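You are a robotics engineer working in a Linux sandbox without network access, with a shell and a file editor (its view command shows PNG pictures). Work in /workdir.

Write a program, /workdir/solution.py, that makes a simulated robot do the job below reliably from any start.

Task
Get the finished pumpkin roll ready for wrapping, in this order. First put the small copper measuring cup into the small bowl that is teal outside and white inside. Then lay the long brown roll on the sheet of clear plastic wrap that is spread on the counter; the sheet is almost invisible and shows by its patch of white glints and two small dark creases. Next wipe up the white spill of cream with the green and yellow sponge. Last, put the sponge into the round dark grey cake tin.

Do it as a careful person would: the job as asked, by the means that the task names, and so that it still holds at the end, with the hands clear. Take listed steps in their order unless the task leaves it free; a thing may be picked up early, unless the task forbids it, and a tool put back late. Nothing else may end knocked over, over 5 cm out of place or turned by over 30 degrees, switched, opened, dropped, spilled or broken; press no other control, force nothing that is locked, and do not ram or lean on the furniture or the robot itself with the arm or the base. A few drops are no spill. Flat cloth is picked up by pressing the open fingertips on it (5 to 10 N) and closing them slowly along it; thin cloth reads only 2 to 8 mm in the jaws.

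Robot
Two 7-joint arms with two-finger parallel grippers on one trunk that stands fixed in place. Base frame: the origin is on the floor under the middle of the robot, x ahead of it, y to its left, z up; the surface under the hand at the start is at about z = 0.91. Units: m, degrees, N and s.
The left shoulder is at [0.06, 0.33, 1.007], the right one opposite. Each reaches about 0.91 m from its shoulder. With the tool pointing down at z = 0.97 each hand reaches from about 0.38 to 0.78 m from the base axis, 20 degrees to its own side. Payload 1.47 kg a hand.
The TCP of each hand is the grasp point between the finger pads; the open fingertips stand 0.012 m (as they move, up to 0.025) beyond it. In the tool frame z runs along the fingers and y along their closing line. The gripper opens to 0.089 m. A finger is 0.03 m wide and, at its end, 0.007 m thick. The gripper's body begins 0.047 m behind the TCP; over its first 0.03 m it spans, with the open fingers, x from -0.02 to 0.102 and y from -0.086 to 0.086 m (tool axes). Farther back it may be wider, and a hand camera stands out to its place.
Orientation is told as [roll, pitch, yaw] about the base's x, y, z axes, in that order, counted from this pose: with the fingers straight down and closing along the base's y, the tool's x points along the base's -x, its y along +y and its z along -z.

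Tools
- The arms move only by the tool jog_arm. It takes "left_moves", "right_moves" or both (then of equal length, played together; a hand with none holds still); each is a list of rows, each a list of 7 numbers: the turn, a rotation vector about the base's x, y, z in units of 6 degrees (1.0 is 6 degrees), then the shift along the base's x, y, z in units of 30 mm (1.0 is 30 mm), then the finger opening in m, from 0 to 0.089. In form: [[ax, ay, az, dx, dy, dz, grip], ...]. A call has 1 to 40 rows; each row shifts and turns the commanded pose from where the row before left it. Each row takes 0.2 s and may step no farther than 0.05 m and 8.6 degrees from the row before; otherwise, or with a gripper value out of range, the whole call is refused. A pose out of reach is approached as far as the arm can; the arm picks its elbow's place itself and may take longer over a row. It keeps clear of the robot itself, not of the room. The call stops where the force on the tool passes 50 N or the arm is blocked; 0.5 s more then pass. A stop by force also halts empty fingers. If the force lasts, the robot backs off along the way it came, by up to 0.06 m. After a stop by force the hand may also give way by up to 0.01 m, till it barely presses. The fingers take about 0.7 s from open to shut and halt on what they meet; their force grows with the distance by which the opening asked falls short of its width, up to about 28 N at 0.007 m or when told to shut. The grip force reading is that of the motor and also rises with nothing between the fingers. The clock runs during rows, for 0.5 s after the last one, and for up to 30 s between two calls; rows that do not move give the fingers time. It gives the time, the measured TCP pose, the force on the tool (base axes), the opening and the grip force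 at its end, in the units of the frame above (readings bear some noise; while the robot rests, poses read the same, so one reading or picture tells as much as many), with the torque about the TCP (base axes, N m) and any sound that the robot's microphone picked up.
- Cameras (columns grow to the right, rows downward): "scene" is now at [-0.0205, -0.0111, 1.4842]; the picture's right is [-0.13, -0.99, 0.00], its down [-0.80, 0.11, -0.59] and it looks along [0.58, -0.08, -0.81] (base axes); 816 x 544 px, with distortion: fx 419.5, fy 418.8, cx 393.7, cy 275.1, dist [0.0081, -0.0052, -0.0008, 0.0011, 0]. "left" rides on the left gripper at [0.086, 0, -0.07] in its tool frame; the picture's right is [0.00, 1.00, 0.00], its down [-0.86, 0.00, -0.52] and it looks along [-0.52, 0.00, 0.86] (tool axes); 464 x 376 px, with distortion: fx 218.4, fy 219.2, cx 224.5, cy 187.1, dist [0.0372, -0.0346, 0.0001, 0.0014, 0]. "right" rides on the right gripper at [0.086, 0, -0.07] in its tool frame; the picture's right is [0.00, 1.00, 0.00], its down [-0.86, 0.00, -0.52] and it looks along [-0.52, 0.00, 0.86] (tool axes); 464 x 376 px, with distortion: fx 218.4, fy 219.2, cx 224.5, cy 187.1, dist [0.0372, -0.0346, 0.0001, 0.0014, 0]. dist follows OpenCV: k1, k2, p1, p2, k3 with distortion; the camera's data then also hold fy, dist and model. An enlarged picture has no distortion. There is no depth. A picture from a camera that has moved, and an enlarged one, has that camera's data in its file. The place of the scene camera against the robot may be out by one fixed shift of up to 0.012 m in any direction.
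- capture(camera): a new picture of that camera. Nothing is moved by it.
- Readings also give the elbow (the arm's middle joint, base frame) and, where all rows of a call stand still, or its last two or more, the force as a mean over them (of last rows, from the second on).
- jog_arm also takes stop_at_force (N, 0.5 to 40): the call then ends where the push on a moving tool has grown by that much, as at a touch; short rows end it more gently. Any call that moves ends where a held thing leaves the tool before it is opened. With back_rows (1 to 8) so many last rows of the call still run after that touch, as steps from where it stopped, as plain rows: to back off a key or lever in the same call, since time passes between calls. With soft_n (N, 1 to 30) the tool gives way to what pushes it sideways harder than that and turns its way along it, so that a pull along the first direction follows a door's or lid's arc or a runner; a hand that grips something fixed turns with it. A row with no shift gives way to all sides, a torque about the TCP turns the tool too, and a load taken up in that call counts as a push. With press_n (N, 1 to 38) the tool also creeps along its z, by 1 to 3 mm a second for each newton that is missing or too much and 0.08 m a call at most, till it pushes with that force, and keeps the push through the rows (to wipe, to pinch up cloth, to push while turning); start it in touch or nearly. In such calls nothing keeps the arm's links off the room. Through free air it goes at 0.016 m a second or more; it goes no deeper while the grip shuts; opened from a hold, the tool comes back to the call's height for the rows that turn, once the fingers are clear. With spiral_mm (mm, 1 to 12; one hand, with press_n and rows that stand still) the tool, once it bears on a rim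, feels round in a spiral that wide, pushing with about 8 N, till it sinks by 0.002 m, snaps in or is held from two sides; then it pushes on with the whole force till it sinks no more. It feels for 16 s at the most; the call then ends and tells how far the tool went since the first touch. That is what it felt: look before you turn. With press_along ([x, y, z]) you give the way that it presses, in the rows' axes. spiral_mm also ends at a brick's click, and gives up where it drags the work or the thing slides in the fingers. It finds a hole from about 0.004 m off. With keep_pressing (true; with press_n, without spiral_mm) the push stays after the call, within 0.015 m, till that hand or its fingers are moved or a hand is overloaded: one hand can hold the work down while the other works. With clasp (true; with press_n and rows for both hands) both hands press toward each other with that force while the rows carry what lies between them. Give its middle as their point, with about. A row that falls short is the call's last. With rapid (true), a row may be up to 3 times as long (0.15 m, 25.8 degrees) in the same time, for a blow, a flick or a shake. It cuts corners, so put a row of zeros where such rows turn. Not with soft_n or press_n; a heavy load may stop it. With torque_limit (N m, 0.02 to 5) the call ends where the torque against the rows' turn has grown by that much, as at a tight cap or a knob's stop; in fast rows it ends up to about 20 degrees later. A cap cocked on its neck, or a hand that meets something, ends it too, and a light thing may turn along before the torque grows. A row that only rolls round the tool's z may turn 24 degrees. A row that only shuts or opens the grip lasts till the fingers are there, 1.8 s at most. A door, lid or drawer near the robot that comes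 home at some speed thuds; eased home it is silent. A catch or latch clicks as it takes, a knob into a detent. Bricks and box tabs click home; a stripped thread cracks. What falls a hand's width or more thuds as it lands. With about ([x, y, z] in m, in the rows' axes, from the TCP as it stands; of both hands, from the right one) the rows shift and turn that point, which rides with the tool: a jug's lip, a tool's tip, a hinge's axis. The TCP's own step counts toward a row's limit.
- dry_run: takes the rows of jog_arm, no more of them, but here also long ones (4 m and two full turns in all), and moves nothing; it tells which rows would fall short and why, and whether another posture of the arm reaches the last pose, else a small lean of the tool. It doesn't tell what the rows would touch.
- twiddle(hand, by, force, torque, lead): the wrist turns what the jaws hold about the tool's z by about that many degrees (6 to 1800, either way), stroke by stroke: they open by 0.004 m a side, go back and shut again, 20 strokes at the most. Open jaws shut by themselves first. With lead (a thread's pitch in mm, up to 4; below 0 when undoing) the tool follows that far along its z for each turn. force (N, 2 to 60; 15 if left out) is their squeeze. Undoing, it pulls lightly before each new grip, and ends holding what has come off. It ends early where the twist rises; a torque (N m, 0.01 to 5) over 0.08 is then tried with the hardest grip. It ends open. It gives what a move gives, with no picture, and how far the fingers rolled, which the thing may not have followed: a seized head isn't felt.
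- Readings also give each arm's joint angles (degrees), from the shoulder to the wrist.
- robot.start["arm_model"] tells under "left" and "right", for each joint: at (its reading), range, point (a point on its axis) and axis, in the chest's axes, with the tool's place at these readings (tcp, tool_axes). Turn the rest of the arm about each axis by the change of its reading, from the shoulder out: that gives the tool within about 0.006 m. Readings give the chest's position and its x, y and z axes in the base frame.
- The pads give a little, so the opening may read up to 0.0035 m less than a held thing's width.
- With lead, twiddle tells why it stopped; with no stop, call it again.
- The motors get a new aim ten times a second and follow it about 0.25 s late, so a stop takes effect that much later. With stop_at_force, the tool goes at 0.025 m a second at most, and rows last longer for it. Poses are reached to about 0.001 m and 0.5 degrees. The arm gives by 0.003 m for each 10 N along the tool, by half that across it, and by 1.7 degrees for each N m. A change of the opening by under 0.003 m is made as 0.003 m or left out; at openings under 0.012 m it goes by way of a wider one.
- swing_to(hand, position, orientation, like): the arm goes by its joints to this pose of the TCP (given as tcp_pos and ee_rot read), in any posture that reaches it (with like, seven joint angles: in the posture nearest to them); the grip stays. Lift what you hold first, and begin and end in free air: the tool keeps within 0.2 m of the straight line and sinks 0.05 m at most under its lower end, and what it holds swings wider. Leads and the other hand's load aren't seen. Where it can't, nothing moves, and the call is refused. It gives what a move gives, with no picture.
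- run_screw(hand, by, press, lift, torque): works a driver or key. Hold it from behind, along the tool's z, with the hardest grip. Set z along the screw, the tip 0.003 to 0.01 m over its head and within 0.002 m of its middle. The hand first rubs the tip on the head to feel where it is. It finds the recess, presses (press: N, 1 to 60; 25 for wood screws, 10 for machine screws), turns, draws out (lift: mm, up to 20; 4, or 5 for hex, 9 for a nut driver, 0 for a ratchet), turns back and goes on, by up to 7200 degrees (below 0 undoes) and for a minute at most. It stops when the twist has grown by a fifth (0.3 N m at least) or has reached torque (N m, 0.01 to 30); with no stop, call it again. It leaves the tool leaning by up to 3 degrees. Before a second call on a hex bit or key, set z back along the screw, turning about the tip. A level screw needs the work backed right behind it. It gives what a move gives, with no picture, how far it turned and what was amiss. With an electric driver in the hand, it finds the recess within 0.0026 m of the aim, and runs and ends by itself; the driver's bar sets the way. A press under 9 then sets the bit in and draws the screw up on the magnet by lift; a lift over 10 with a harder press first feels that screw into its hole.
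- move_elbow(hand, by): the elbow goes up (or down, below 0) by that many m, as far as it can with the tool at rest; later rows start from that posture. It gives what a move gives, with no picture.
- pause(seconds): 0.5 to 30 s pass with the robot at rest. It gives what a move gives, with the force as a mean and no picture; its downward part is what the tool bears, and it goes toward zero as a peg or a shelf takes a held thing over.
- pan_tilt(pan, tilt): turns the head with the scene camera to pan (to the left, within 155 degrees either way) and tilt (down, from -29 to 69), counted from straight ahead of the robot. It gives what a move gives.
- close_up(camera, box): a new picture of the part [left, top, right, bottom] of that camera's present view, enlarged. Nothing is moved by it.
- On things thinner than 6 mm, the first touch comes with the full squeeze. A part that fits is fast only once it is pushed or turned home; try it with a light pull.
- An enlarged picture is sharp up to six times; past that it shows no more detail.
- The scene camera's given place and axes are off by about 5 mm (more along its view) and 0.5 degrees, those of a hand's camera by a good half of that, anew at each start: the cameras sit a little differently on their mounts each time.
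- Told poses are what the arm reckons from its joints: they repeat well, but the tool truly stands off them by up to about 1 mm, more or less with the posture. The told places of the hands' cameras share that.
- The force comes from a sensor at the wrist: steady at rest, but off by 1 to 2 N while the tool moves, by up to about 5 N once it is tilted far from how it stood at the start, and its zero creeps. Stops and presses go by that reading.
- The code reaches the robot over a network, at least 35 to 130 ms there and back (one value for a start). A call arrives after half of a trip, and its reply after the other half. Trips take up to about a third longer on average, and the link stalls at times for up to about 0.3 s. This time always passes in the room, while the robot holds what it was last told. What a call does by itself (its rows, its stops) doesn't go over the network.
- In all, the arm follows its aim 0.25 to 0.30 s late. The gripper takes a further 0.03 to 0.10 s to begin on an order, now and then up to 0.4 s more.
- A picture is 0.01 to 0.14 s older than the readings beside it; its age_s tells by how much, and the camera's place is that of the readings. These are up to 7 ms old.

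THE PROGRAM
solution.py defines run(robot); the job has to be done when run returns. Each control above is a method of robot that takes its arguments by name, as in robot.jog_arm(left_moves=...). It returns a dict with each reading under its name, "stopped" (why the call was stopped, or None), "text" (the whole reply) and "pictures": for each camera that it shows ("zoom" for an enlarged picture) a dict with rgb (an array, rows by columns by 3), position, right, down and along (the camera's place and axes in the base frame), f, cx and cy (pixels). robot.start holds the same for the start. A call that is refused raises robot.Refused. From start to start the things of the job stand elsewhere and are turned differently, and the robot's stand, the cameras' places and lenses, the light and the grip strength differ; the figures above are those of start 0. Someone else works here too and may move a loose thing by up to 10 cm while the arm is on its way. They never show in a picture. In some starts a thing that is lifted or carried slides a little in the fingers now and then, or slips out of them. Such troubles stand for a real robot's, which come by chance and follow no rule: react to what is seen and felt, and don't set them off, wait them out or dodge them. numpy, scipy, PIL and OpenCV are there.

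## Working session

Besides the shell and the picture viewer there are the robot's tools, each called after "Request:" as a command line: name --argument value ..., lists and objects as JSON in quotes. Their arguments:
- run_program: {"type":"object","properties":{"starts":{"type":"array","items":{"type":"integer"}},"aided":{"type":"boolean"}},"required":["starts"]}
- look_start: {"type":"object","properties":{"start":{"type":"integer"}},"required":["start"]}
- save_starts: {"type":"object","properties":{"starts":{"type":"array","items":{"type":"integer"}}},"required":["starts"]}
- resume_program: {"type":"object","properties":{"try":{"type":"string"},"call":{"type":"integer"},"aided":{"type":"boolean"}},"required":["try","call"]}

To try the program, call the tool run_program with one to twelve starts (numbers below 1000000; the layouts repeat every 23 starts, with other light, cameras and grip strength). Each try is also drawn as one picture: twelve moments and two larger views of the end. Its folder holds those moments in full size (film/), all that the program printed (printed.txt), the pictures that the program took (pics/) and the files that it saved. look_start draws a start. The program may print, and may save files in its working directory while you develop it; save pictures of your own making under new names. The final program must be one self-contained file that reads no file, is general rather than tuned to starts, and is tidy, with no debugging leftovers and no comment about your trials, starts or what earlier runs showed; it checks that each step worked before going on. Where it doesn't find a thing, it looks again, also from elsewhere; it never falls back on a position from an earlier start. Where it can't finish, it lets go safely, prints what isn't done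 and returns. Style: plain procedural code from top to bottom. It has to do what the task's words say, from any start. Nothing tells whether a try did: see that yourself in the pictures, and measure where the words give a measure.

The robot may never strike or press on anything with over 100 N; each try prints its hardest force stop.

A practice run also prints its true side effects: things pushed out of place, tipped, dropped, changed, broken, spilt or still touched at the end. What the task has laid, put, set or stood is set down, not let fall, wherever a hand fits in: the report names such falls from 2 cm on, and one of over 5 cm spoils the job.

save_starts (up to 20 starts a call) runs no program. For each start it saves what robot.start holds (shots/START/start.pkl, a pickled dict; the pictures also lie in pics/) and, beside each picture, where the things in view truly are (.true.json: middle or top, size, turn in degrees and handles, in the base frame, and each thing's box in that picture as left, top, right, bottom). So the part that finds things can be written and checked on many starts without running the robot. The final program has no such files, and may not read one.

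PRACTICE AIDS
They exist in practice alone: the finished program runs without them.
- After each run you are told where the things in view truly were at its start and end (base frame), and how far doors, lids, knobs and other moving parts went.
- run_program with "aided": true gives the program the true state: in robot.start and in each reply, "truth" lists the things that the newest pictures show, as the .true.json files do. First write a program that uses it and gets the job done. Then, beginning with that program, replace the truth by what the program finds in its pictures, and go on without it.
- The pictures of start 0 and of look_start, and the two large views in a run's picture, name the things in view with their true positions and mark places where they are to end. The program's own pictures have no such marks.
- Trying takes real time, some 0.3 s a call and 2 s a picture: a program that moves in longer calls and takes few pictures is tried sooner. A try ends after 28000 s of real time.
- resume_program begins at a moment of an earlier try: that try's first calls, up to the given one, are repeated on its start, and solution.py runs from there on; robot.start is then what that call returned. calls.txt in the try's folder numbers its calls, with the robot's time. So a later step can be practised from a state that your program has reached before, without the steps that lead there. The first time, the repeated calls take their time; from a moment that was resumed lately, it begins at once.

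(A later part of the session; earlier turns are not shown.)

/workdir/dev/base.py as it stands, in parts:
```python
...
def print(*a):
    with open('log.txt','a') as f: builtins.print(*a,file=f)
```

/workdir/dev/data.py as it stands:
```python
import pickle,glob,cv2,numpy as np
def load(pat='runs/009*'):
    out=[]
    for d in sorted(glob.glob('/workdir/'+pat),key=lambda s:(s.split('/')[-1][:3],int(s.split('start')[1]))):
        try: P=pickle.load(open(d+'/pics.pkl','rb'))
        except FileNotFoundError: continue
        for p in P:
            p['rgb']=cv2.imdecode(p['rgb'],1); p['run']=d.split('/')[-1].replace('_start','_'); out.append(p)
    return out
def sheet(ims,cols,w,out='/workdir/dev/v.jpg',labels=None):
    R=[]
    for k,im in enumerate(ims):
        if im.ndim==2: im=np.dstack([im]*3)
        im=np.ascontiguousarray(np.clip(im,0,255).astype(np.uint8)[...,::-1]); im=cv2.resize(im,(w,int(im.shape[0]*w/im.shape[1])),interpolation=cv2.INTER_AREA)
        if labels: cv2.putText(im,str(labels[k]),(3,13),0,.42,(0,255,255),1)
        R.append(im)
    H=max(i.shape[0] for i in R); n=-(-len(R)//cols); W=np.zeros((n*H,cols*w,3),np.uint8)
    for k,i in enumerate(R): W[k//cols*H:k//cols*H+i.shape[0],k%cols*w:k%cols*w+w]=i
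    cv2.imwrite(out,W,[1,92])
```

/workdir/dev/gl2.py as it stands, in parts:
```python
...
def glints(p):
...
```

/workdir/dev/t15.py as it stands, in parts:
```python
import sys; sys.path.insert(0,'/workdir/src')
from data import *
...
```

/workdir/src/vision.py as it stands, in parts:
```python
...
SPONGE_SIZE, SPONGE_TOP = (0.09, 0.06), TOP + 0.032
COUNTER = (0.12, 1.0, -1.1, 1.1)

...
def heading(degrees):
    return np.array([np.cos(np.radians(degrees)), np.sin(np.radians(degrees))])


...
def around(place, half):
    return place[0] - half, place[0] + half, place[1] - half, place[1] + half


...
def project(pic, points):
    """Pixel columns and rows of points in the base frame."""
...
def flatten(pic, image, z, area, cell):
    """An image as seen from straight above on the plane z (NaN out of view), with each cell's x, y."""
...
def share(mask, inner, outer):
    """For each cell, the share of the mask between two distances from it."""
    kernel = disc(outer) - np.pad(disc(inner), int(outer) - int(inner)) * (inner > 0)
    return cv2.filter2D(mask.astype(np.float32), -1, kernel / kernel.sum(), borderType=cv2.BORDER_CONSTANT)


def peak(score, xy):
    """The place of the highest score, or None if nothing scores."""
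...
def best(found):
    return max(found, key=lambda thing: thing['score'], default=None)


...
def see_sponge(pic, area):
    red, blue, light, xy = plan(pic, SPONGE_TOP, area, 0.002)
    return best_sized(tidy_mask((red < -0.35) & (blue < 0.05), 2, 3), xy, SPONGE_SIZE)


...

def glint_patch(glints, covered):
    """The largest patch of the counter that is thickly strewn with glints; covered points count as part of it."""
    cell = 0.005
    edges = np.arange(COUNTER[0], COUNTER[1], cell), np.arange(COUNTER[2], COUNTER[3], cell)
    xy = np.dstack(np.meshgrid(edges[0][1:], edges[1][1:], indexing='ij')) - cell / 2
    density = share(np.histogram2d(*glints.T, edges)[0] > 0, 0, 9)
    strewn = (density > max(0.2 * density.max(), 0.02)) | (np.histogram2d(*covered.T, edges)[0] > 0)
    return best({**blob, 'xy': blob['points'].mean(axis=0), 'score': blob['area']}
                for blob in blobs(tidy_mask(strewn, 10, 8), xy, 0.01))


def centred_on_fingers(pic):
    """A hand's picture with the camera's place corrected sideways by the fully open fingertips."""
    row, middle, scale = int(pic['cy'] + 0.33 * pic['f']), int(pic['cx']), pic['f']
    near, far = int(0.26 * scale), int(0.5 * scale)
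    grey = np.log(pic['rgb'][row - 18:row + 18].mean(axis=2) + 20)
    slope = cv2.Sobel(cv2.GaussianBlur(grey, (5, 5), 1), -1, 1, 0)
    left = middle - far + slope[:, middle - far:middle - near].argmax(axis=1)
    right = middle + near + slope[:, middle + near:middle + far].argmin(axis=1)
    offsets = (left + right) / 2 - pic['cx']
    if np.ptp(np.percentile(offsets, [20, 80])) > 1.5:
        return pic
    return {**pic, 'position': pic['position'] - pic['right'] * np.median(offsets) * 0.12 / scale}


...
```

```bash
cd /workdir; python - <<'E'
import re
s=open('src/vision.py').read()
a=s.index('def glint_patch'); b=s.index('def centred_on_fingers')
s=s[:a]+'''def glint_patch(glints, covered):
    """The oblong of the sheet's size that is most evenly strewn with glints; covered points count as strewn."""
    cell = 0.005
    edges = np.arange(COUNTER[0], COUNTER[1], cell), np.arange(COUNTER[2], COUNTER[3], cell)
    xy = np.dstack(np.meshgrid(edges[0][1:], edges[1][1:], indexing='ij')) - cell / 2
    density = share(np.histogram2d(*glints.T, edges)[0] > 0, 0, 4)
    strewn = np.maximum(np.minimum(density / 0.08, 1), np.histogram2d(*covered.T, edges)[0] > 0)
    offsets = cell * (np.moveaxis(np.indices((101, 101)), 0, 2) - 50)
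    found = []
    for yaw in range(-90, 90, 10):
        along, across = abs(offsets @ heading(yaw)), abs(offsets @ heading(yaw + 90))
        sheet = (along < WRAP_SIZE[0] / 2) & (across < WRAP_SIZE[1] / 2)
        found.append(peak(cv2.filter2D(strewn, -1, sheet / sheet.sum(), borderType=cv2.BORDER_CONSTANT), xy))
    return best(filter(None, found))


'''+s[b:]
s=s.replace("COUNTER = (0.12","WRAP_SIZE = (0.37, 0.31)\nCOUNTER = (0.12")
open('src/vision.py','w').write(s)
E
cd dev; cat > t16.py <<'E'
import sys,time; sys.path.insert(0,'/workdir/src')
from data import *
from vision import *
D=pickle.load(open('gl.pkl','rb')); N=np.zeros((0,2))
def rep(n,L):
    E=np.array([e for e,s in L])*1e3; S=[s for e,s in L]; print(n,E.mean(0).round(),abs(E).max(0).round(),np.round([min(S),max(S)],2))
one=[];pre=[];post=[];nocov=[]
t=time.time()
for r,d in D.items():
    for L,g in ((one,d['pre'][0]),(pre,np.vstack(d['pre'][:2])),(nocov,np.vstack(d['post']))):
        b=glint_patch(g,N); L.append((b['xy']-d['c'],b['score']))
    a,b_=np.meshgrid(np.arange(-.125,.125,.002),np.arange(-.04,.04,.002)); hid=d['roll']['centre'][:2]+a.reshape(-1,1)*heading(5)+b_.reshape(-1,1)*heading(95)
    b=glint_patch(np.vstack(d['post']),hid); post.append((b['xy']-d['c'],b['score']))
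print((time.time()-t)/4/len(D))
rep('one',one);rep('pre',pre);rep('post',post);rep('nocov',nocov)
# negatives: glints outside the sheet
S=[]
for r,d in D.items():
    g=np.vstack(d['pre']); g=g[(abs(g-d['c'])>[.2,.17]).any(1)]; b=glint_patch(g,N); S.append(round(b['score'],2) if b else 0)
print(S)
E
python t16.py
```

```text
0.08213647891735208
one [ 3. -2.] [102.  32.] [0.47 0.97]
pre [ 1. -2.] [32. 13.] [0.7  0.98]
post [ 4. -1.] [12.  7.] [0.61 0.93]
nocov [ 4. -1.] [12.  7.] [0.43 0.76]
[np.float32(0.1), np.float32(0.04), np.float32(0.05), np.float32(0.05), np.float32(0.11), np.float32(0.23), np.float32(0.05), np.float32(0.13), np.float32(0.12), np.float32(0.11), np.float32(0.06), np.float32(0.06), np.float32(0.13), np.float32(0.06), np.float32(0.09), np.float32(0.15), np.float32(0.05), np.float32(0.06), np.float32(0.06), np.float32(0.07), np.float32(0.19), np.float32(0.04), np.float32(0.08), np.float32(0.08), np.float32(0.12), np.float32(0.17), np.float32(0.05), np.float32(0.07), np.float32(0.06)]
```

```bash
cd /workdir; python - <<'E'
s=open('src/vision.py').read()
s=s.replace('''def glint_patch(glints, covered):
    """The oblong of the sheet's size that is most evenly strewn with glints; covered points count as strewn."""''','''def glint_patch(glints):
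    """The oblong of the sheet's size that is most evenly strewn with glints."""''')
s=s.replace('''    density = share(np.histogram2d(*glints.T, edges)[0] > 0, 0, 4)
    strewn = np.maximum(np.minimum(density / 0.08, 1), np.histogram2d(*covered.T, edges)[0] > 0)
''','''    strewn = np.minimum(share(np.histogram2d(*glints.T, edges)[0] > 0, 0, 4) / 0.1, 1)
''')
open('src/vision.py','w').write(s)
E
cd dev; cat > t16.py <<'E'
import sys,time; sys.path.insert(0,'/workdir/src')
from data import *
from vision import *
D=pickle.load(open('gl.pkl','rb'))
def rep(n,L):
    E=np.array([e for e,s in L])*1e3; S=[s for e,s in L]; print(n,E.mean(0).round(),abs(E).max(0).round(),np.round([min(S),max(S)],2))
one=[];pre=[];post=[];post1=[]
for r,d in D.items():
    for L,g in ((one,d['pre'][0]),(pre,np.vstack(d['pre'])),(post,np.vstack(d['post'])),(post1,d['post'][0])):
        b=glint_patch(g); L.append((b['xy']-d['c'],b['score']))
rep('one',one);rep('pre',pre);rep('post',post);rep('post1',post1)
print(sorted(round(float(s),2) for e,s in post))
S=[]
for r,d in D.items():
    g=np.vstack(d['pre']); g=g[(abs(g-d['c'])>[.2,.17]).any(1)]; b=glint_patch(g); S.append(round(float(b['score']),2) if b else 0)
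print(max(S))
E
python t16.py
```

```text
one [ 3. -1.] [102.  21.] [0.41 0.96]
pre [ 2. -2.] [13. 11.] [0.64 0.98]
post [ 4. -1.] [12.  7.] [0.38 0.74]
post1 [ 4. -1.] [12.  7.] [0.38 0.72]
[0.38, 0.46, 0.49, 0.51, 0.53, 0.54, 0.54, 0.57, 0.64, 0.65, 0.65, 0.67, 0.67, 0.69, 0.69, 0.69, 0.69, 0.7, 0.7, 0.7, 0.7, 0.71, 0.71, 0.71, 0.73, 0.73, 0.74, 0.74, 0.74]
0.19
```

```bash
cd /workdir; python - <<'E'
import glob,re,numpy as np
R={}
for f in glob.glob('runs/01[456]*/log.txt'):
    ctx=''
    for l in open(f):
        if l.startswith('=='): ctx=l.split()[1]
        m=re.search(r' w ([\d.]+) ([-\d.]+)',l)
        if m and ('carry' in l or 'come_down_to' in l or 'rub' in l or 'home_in' in l):
            w,F=map(float,m.groups())
            if w<.075: R.setdefault(ctx,[]).append((F,w,f.split('/')[1]))
for k,v in R.items():
    v.sort(); print(k,len(v),v[:6],'median',v[len(v)//2][:2],v[-1][:2])
E
grep -h -A3 "left the tool" runs/01[4-7]*/log.txt | cut -c1-170
```

```text
put_cup_in_bowl 58 [(17.8, 0.0557, '016_start68'), (18.0, 0.0557, '016_start68'), (18.1, 0.0557, '016_start67'), (18.3, 0.0557, '016_start67'), (19.6, 0.0562, '014_start15'), (19.8, 0.056, '015_start50')] median (24.6, 0.0542) (27.9, 0.0563)
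lay_roll_on_wrap 58 [(1.4, 0.0543, '016_start70123'), (3.0, 0.054, '015_start54'), (3.4, 0.0552, '016_start65'), (3.7, 0.0548, '014_start5'), (3.8, 0.0543, '015_start54'), (3.9, 0.0557, '016_start2011')] median (4.8, 0.0548) (5.8, 0.0551)
wipe_spill 168 [(4.4, 0.0484, '015_start50'), (4.4, 0.0484, '015_start50'), (4.4, 0.0484, '016_start251877'), (4.5, 0.0476, '015_start64'), (4.5, 0.0482, '014_start15'), (4.6, 0.0484, '015_start50')] median (5.5, 0.049) (7.7, 0.0456)
put_sponge_in_tin 88 [(4.5, 0.0482, '014_start15'), (4.5, 0.0485, '015_start55'), (4.6, 0.0482, '014_start15'), (4.7, 0.0482, '014_start15'), (4.7, 0.0487, '016_start68'), (4.8, 0.0481, '015_start47')] median (5.3, 0.0459) (6.0, 0.0479)
23 30.8 put_cup_in_bowl/set_down_in r [0.264, -0.32, 1.047] [0, 15, -180] F [0.1, 0.0, 0.1] w 0.0435 0.0 STOP stopped in row 5 (right hand): the held thing left the tool;
   TRUTH copper measuring cup [0.251, -0.332, 0.925] -> [0.254, -0.345, 0.925] 0
24 31.9 still_held/release/set_fingers r [0.264, -0.32, 1.048] [0, 15, -180] F [0.2, 0.0, 0.0] w 0.0531 0.0  
25 32.8 release/set_height r [0.264, -0.32, 1.048] [0, 15, -180] F [-0.1, 0.1, 0.0] w 0.0531 0.1  
--
23 28.7 put_cup_in_bowl/set_down_in r [0.616, -0.37, 1.051] [0, 17, 170] F [-0.2, 0.0, 0.2] w 0.0448 0.1 STOP stopped in row 11 (right hand): the held thing left the tool
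   TRUTH copper measuring cup [0.698, -0.298, 0.939] -> [0.709, -0.295, 0.936] 73
24 29.7 still_held/release/set_fingers r [0.616, -0.37, 1.052] [0, 17, 170] F [0.1, -0.1, 0.1] w 0.0547 0.0  
25 30.5 release/set_height r [0.616, -0.37, 1.052] [0, 17, 170] F [0.1, -0.3, 0.0] w 0.0547 0.1  
--
77 92.3 lay_roll_on_wrap/carry r [0.454, -0.394, 1.007] [-1, 10, -174] F [-0.8, 0.8, 2.2] w 0.0543 1.4 STOP stopped in row 18 (right hand): the held thing left the tool; 
78 95.0 feel_down/set_height r [0.455, -0.394, 0.992] [-1, 10, -174] F [-1.2, 1.3, 5.1] w 0.0543 1.4 STOP stopped in row 10 (right hand): the force on the tool changed by
   TRUTH pumpkin roll [0.446, -0.367, 0.944] -> [0.444, -0.36, 0.945] 
79 96.7 lay_roll_on_wrap/release/set_fingers r [0.455, -0.394, 0.991] [-1, 10, -174] F [0.0, -0.2, 0.2] w 0.0885 0.1  
--
77 77.3 _run/carry r [0.576, -0.363, 1.029] [0, 15, 176] F [0.3, -0.2, -0.1] w 0.0155 0.0 STOP stopped in row 5 (right hand): the held thing left the tool; the commanded 
   TRUTH copper measuring cup [0.554, -0.365, 0.929] -> [0.552, -0.365, 0.925] 180
78 78.3 still_held/release/set_fingers r [0.576, -0.363, 1.029] [0, 15, 176] F [0.2, -0.1, 0.1] w 0.0256 0.1  
79 79.0 release/set_height r [0.576, -0.363, 1.04] [0, 15, 176] F [0.0, 0.0, -0.2] w 0.0256 0.0  
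--
188 199.5 _run/carry r [0.66, -0.133, 1.049] [0, 15, -162] F [-0.1, 0.3, 0.3] w 0.016 0.1 STOP stopped in row 4 (right hand): the held thing left the tool; the commanded 
189 200.5 still_held/release/set_fingers r [0.66, -0.133, 1.05] [0, 15, -162] F [-0.2, 0.3, 0.5] w 0.0258 0.1  
190 201.4 release/set_height r [0.66, -0.133, 1.05] [0, 15, -162] F [-0.2, 0.4, 0.4] w 0.0258 0.1  
191 202.8 still_held/release/set_fingers r [0.66, -0.133, 1.05] [0, 15, -162] F [-0.2, 0.4, 0.5] w 0.0887 0.1  
```

```bash
cd /workdir; ls runs | grep 017; grep -h "^sponge" runs/017*/printed.txt | cut -c1-120; cat > dev/t17.py <<'E'
from ev import *
from vision import *
P=[p for p in load('runs/017*') if any(w[0]=='sponge' for w in p.get('want',[])) and p['cam']!='scene']
ims=[];lab=[];seen=set()
for p in P:
    t=[t for k,t in p['all'].items() if 'sponge' in k][0]; c=np.array(t['centre'][:2])
    key=(p['run'],tuple(np.round(t['centre'],2)))
    u,v=project(p,np.array(t['centre']))
    if not(20<u<440 and 20<v<356): continue
    s=see_sponge(p,around(c,.28)); 
    bad=s is None or s['score']<.5 or np.linalg.norm(s['xy']-c)>.006
    if bad: print(p['run'],p['tag'],t['centre'],t['top_z'],s and (round(s['score'],2),np.round((s['xy']-c)*1e3),np.round(s['size'],3)))
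    if key in seen: continue
    seen.add(key)
    f,_=flatten(p,p['rgb'].astype(np.float32),SPONGE_TOP,around(c,.1),.0012); ims.append(np.nan_to_num(f)[::-1,::-1]); lab.append(p['run'][4:]+' %.2f'%(s['score'] if s else -1))
sheet(ims,9,150,labels=lab)
E
cd dev; python t17.py
```

```text
017_start1003
017_start47
017_start49
017_start50
017_start53
017_start54
sponge [0.28, 0.093, 0.926] 0.942 gap 0.242 reach True lift True
sponge [0.312, 0.02, 0.926] 0.942 gap 0.312 reach True lift True
sponge [0.308, 0.344, 0.93] 0.946 gap 0.017 reach True lift True
sponge [0.353, -0.027, 0.926] 0.942 gap 0.360 reach True lift True
sponge [0.298, 0.307, 0.93] 0.946 gap 0.033 reach True lift True
sponge [0.368, -0.036, 0.926] 0.942 gap 0.371 reach True lift True
sponge [0.373, 0.162, 0.926] 0.942 gap 0.206 reach True lift True
sponge [0.347, 0.011, 0.926] 0.942 gap 0.357 reach True lift True
sponge [0.364, 0.408, 0.947] 0.979 gap 0.040 reach False 
sponge [0.364, 0.408, 0.947] 0.979 gap 0.040 reach False 
sponge [0.364, 0.408, 0.947] 0.979 gap 0.040 reach False 
sponge [0.364, 0.408, 0.947] 0.979 gap 0.040 reach False 
sponge [0.259, 0.232, 0.926] 0.942 gap 0.241 reach True lift True
sponge [0.331, 0.07, 0.926] 0.942 gap 0.329 reach True lift True
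sponge [0.377, 0.216, 0.926] 0.942 gap 0.177 reach True lift True
sponge [0.348, 0.079, 0.926] 0.942 gap 0.315 reach True lift True
sponge [0.387, 0.224, 0.926] 0.942 gap 0.165 reach False 
sponge [0.387, 0.224, 0.926] 0.942 gap 0.165 reach False 
sponge [0.255, 0.155, 0.926] 0.942 gap 0.328 reach True lift True
sponge [0.312, 0.092, 0.926] 0.942 gap 0.355 reach True lift True
sponge [0.364, 0.273, 0.926] 0.942 gap 0.169 reach False 
sponge [0.364, 0.273, 0.926] 0.942 gap 0.169 reach False 
sponge [0.364, 0.273, 0.926] 0.942 gap 0.169 reach True lift True
sponge [0.325, 0.093, 0.926] 0.942 gap 0.349 reach True lift True
017_47 find [0.308, 0.344, 0.93] 0.946 None
017_47 find [0.298, 0.307, 0.93] 0.946 (np.float64(0.56), array([-16.,   1.]), array([0.068, 0.054]))
017_49 find [0.347, 0.011, 0.926] 0.942 (np.float64(0.86), array([6., 1.]), array([0.094, 0.064]))
017_49 find [0.364, 0.408, 0.947] 0.979 (np.float64(0.69), array([ 19., -10.]), array([0.081, 0.059]))
017_49 find [0.364, 0.408, 0.947] 0.979 None
017_49 home_in [0.364, 0.408, 0.947] 0.979 None
017_49 find [0.364, 0.408, 0.947] 0.979 None
017_49 home_in [0.364, 0.408, 0.947] 0.979 None
017_49 find [0.364, 0.408, 0.947] 0.979 None
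017_49 home_in [0.364, 0.408, 0.947] 0.979 None
017_49 find [0.364, 0.408, 0.947] 0.979 None
017_49 home_in [0.364, 0.408, 0.947] 0.979 None
017_49 find [0.364, 0.408, 0.947] 0.979 None
017_50 find [0.377, 0.216, 0.926] 0.942 (np.float64(0.88), array([ 3., -6.]), array([0.092, 0.064]))
017_50 find [0.387, 0.224, 0.926] 0.942 (np.float64(0.86), array([ 3., -5.]), array([0.092, 0.065]))
```

View /workdir/dev/v.jpg

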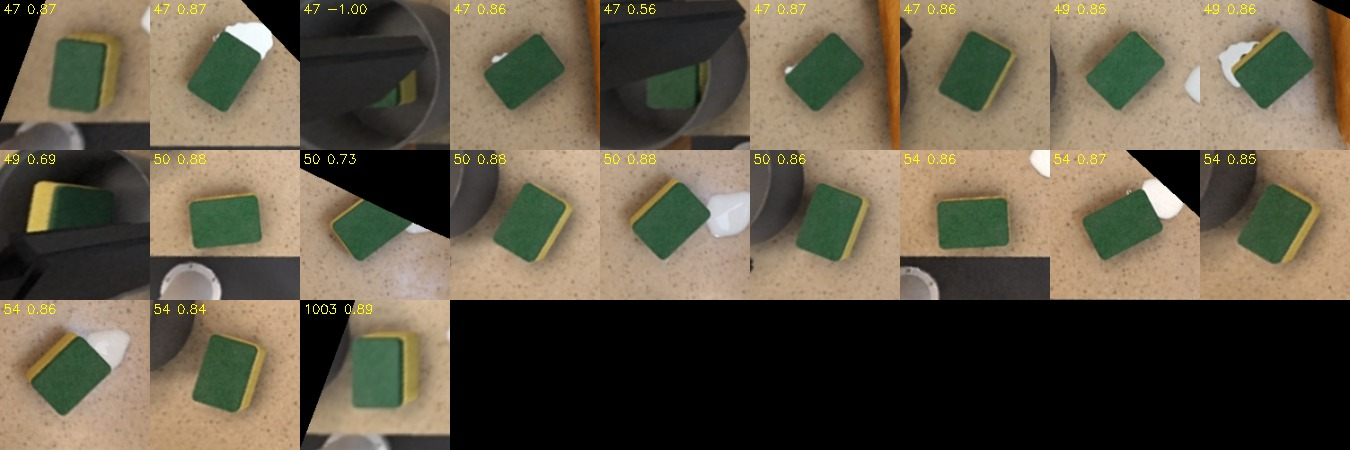

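```bash
cd /workdir; cat > dev/t18.py <<'E'
from ev import *
from vision import *
P=[p for p in load('runs/017_start47')+load('runs/017_start49') if any(w[0]=='sponge' for w in p.get('want',[])) and p['cam']!='scene']
ims=[];lab=[]
for p in P:
    t=[t for k,t in p['all'].items() if 'sponge' in k][0]
    if t['centre'][1]>.29 and len(ims)<6: ims.append(p['rgb']); lab.append('%s %s %s'%(p['run'],p['cam'],p['tag'])); print(p['n'],p['position'],p['along'],t['centre'])
sheet(ims,6,230,labels=lab)
E
cd dev; python t18.py; cd ..; grep -n "reach_round" runs/017_start50/log.txt | tail -12 | cut -c1-190;  grep -n "feel_down" runs/017_start54/log.txt | tail -12 | cut -c1-150
```

```text
331 [ 0.3417 -0.0146  1.2896] [-0.2464  0.2973 -0.9224] [0.308, 0.344, 0.93]
333 [0.4115 0.351  1.2902] [-0.5167 -0.0296 -0.8556] [0.308, 0.344, 0.93]
338 [0.3904 0.348  1.1158] [-0.4577 -0.0225 -0.8888] [0.308, 0.344, 0.93]
375 [ 0.3516 -0.0246  1.2898] [-0.1613  0.2054 -0.9653] [0.298, 0.307, 0.93]
377 [0.4017 0.2979 1.2899] [-0.5119  0.0491 -0.8576] [0.298, 0.307, 0.93]
382 [0.381  0.3068 1.1156] [-0.4535 -0.0022 -0.8912] [0.298, 0.307, 0.93]
243:342 348.4 reach_round/come_down_to l [0.387, 0.224, 1.039] [0, 4, 160] F [-0.5, -0.4, -0.6] w 0.0884 0.1  
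244:346 349.4 reach_round/home_in l [0.387, 0.225, 1.039] [0, 4, 160] F [-0.2, -0.5, -0.5] w 0.0884 0.1  
245:347 350.7 reach_round/set_height l [0.387, 0.224, 0.994] [0, 4, 160] F [-0.4, -0.5, -0.6] w 0.0776 0.1  
247:349 355.2 _run/reach_round l [0.386, 0.222, 0.957] [0, 4, 160] F [-0.4, -0.5, -0.4] w 0.0776 0.1  
249:351 357.4 reach_round/release/set_fingers l [0.386, 0.222, 0.953] [0, 4, 160] F [-0.2, -0.6, -0.5] w 0.0776 0.1  
251:353 360.1 reach_round/release/set_fingers l [0.386, 0.222, 1.041] [0, 4, 160] F [-0.4, -0.5, -0.6] w 0.0884 0.0  
254:360 364.4 reach_round/come_down_to l [0.386, 0.225, 1.04] [0, 4, 159] F [0.0, -0.8, -0.2] w 0.0884 0.0  
255:364 365.4 reach_round/home_in l [0.386, 0.225, 1.04] [0, 4, 159] F [-0.5, -0.6, -0.3] w 0.0884 0.1  
256:365 366.6 reach_round/set_height l [0.387, 0.224, 0.994] [0, 4, 159] F [-0.1, -0.5, -0.4] w 0.0776 0.1  
258:367 371.2 _run/reach_round l [0.386, 0.223, 0.958] [0, 4, 160] F [-0.3, -0.7, -0.5] w 0.0776 0.0  
260:369 373.4 reach_round/release/set_fingers l [0.386, 0.223, 0.953] [0, 4, 160] F [-0.4, -0.6, -0.2] w 0.0776 0.0  
262:371 376.1 reach_round/release/set_fingers l [0.386, 0.222, 1.04] [0, 4, 160] F [-0.3, -0.3, -0.5] w 0.0884 0.1  
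169:236 257.9 feel_down/set_height r [0.522, -0.166, 0.959] [0, 15, -163] F [1.4, -0.7, 2.7] w 0.08 0.4 STOP stopped in row 10 (right hand): the force
171:238 261.1 feel_down/set_height r [0.523, -0.168, 0.947] [0, 15, -163] F [1.6, -0.8, 3.4] w 0.08 0.1 STOP stopped in row 7 (right hand): the force 
173:240 263.2 feel_down/set_height r [0.523, -0.17, 0.944] [1, 15, -163] F [2.0, -1.0, 4.5] w 0.08 0.9  
189:264 296.9 feel_down/set_height l [0.255, 0.155, 0.944] [0, 4, 94] F [-0.3, 0.0, -0.1] w 0.0781 0.0  
203:286 319.1 feel_down/set_height l [0.312, 0.093, 0.945] [0, 4, 117] F [-0.3, -0.1, -0.2] w 0.0781 0.0  
217:308 342.4 feel_down/set_height l [0.364, 0.272, 0.95] [0, 4, 150] F [-0.2, -0.2, -0.1] w 0.0781 0.0 STOP stopped in row 17 (left hand): the force 
226:324 357.9 feel_down/set_height l [0.364, 0.272, 0.951] [0, 4, 150] F [-0.3, -0.1, 0.0] w 0.0781 0.0 STOP stopped in row 17 (left hand): the force 
235:340 373.4 feel_down/set_height l [0.364, 0.273, 0.951] [0, 4, 150] F [-0.7, -0.8, -0.1] w 0.0781 0.0 STOP stopped in row 17 (left hand): the force
237:342 375.7 feel_down/set_height l [0.363, 0.272, 0.95] [0, 4, 150] F [-0.6, -0.6, -0.2] w 0.0781 0.1 STOP stopped in row 4 (left hand): the force o
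239:344 377.9 feel_down/set_height l [0.363, 0.27, 0.948] [0, 4, 150] F [-0.5, -0.5, 0.1] w 0.0781 0.0 STOP stopped in row 3 (left hand): the force on
241:346 380.1 feel_down/set_height l [0.36, 0.268, 0.944] [0, 4, 150] F [-0.1, -0.2, -0.3] w 0.0781 0.1  
255:368 402.8 feel_down/set_height l [0.325, 0.094, 0.945] [0, 4, 134] F [-0.3, -0.2, -0.4] w 0.0775 0.0  
```

View /workdir/dev/v.jpg

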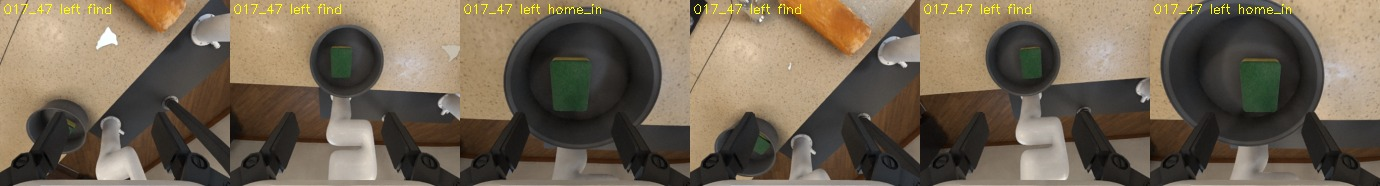

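```bash
cd /workdir; sed -n 244,252p runs/017_start50/log.txt | cut -c1-330; grep -n "TRUTH.*tin" runs/017_start5[04]/log.txt; python - <<'E'
import sys; sys.path.insert(0,'dev')
from data import *
for r in ('50','54'):
    P=load('runs/017_start'+r)
    for p in (P[0],P[-1]):
        print(r,[(t['centre'],t.get('size'),t.get('top_z'),t.get('yaw')) for k,t in p['all'].items() if 'tin' in k or 'sponge' in k])
E
cat runs/017_start50/printed.txt | tail -3; ls runs/017_start50
```

```text
346 349.4 reach_round/home_in l [0.387, 0.225, 1.039] [0, 4, 160] F [-0.2, -0.5, -0.5] w 0.0884 0.1  
347 350.7 reach_round/set_height l [0.387, 0.224, 0.994] [0, 4, 160] F [-0.4, -0.5, -0.6] w 0.0776 0.1  
348 354.4 feel_down/set_height l [0.387, 0.223, 0.954] [0, 4, 160] F [-1.3, -0.7, 0.3] w 0.0776 0.0 STOP stopped in row 16 (left hand): the force on the tool changed by as much as was asked; the  
349 355.2 _run/reach_round l [0.386, 0.222, 0.957] [0, 4, 160] F [-0.4, -0.5, -0.4] w 0.0776 0.1  
350 356.6 feel_down/set_height l [0.386, 0.222, 0.953] [0, 4, 160] F [-0.4, -0.6, -0.3] w 0.0776 0.0 STOP stopped in row 4 (left hand): the force on the tool changed by as much as was asked; the c 
351 357.4 reach_round/release/set_fingers l [0.386, 0.222, 0.953] [0, 4, 160] F [-0.2, -0.6, -0.5] w 0.0776 0.1  
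352 359.0 release/set_height l [0.386, 0.222, 1.041] [0, 4, 160] F [-0.5, -0.5, -0.2] w 0.0776 0.2  
353 360.1 reach_round/release/set_fingers l [0.386, 0.222, 1.041] [0, 4, 160] F [-0.4, -0.5, -0.6] w 0.0884 0.0  
355 361.7 travel/rise l [0.386, 0.222, 1.18] [0, 4, 160] F [-0.2, -0.6, -0.6] w 0.0884 0.1  
50 [([0.259, 0.232, 0.926], None, 0.942, None), ([0.449, 0.375, 0.947], [0.21, 0.207, 0.075], None, 12.0)]
50 [([0.387, 0.224, 0.926], None, 0.942, None), ([0.449, 0.375, 0.947], [0.21, 0.207, 0.075], None, 12.0)]
54 [([0.255, 0.155, 0.926], None, 0.942, None), ([0.448, 0.418, 0.947], [0.21, 0.207, 0.075], None, -86.0)]
54 [([0.356, 0.258, 0.926], None, 0.942, None), ([0.448, 0.418, 0.947], [0.21, 0.207, 0.075], None, -86.0)]
sponge [0.348, 0.079, 0.926] 0.942 gap 0.315 reach True lift True
sponge [0.387, 0.224, 0.926] 0.942 gap 0.165 reach False 
sponge [0.387, 0.224, 0.926] 0.942 gap 0.165 reach False 
calls.txt
film
film.png
log.txt
pics
pics.pkl
printed.txt
solution.py
```

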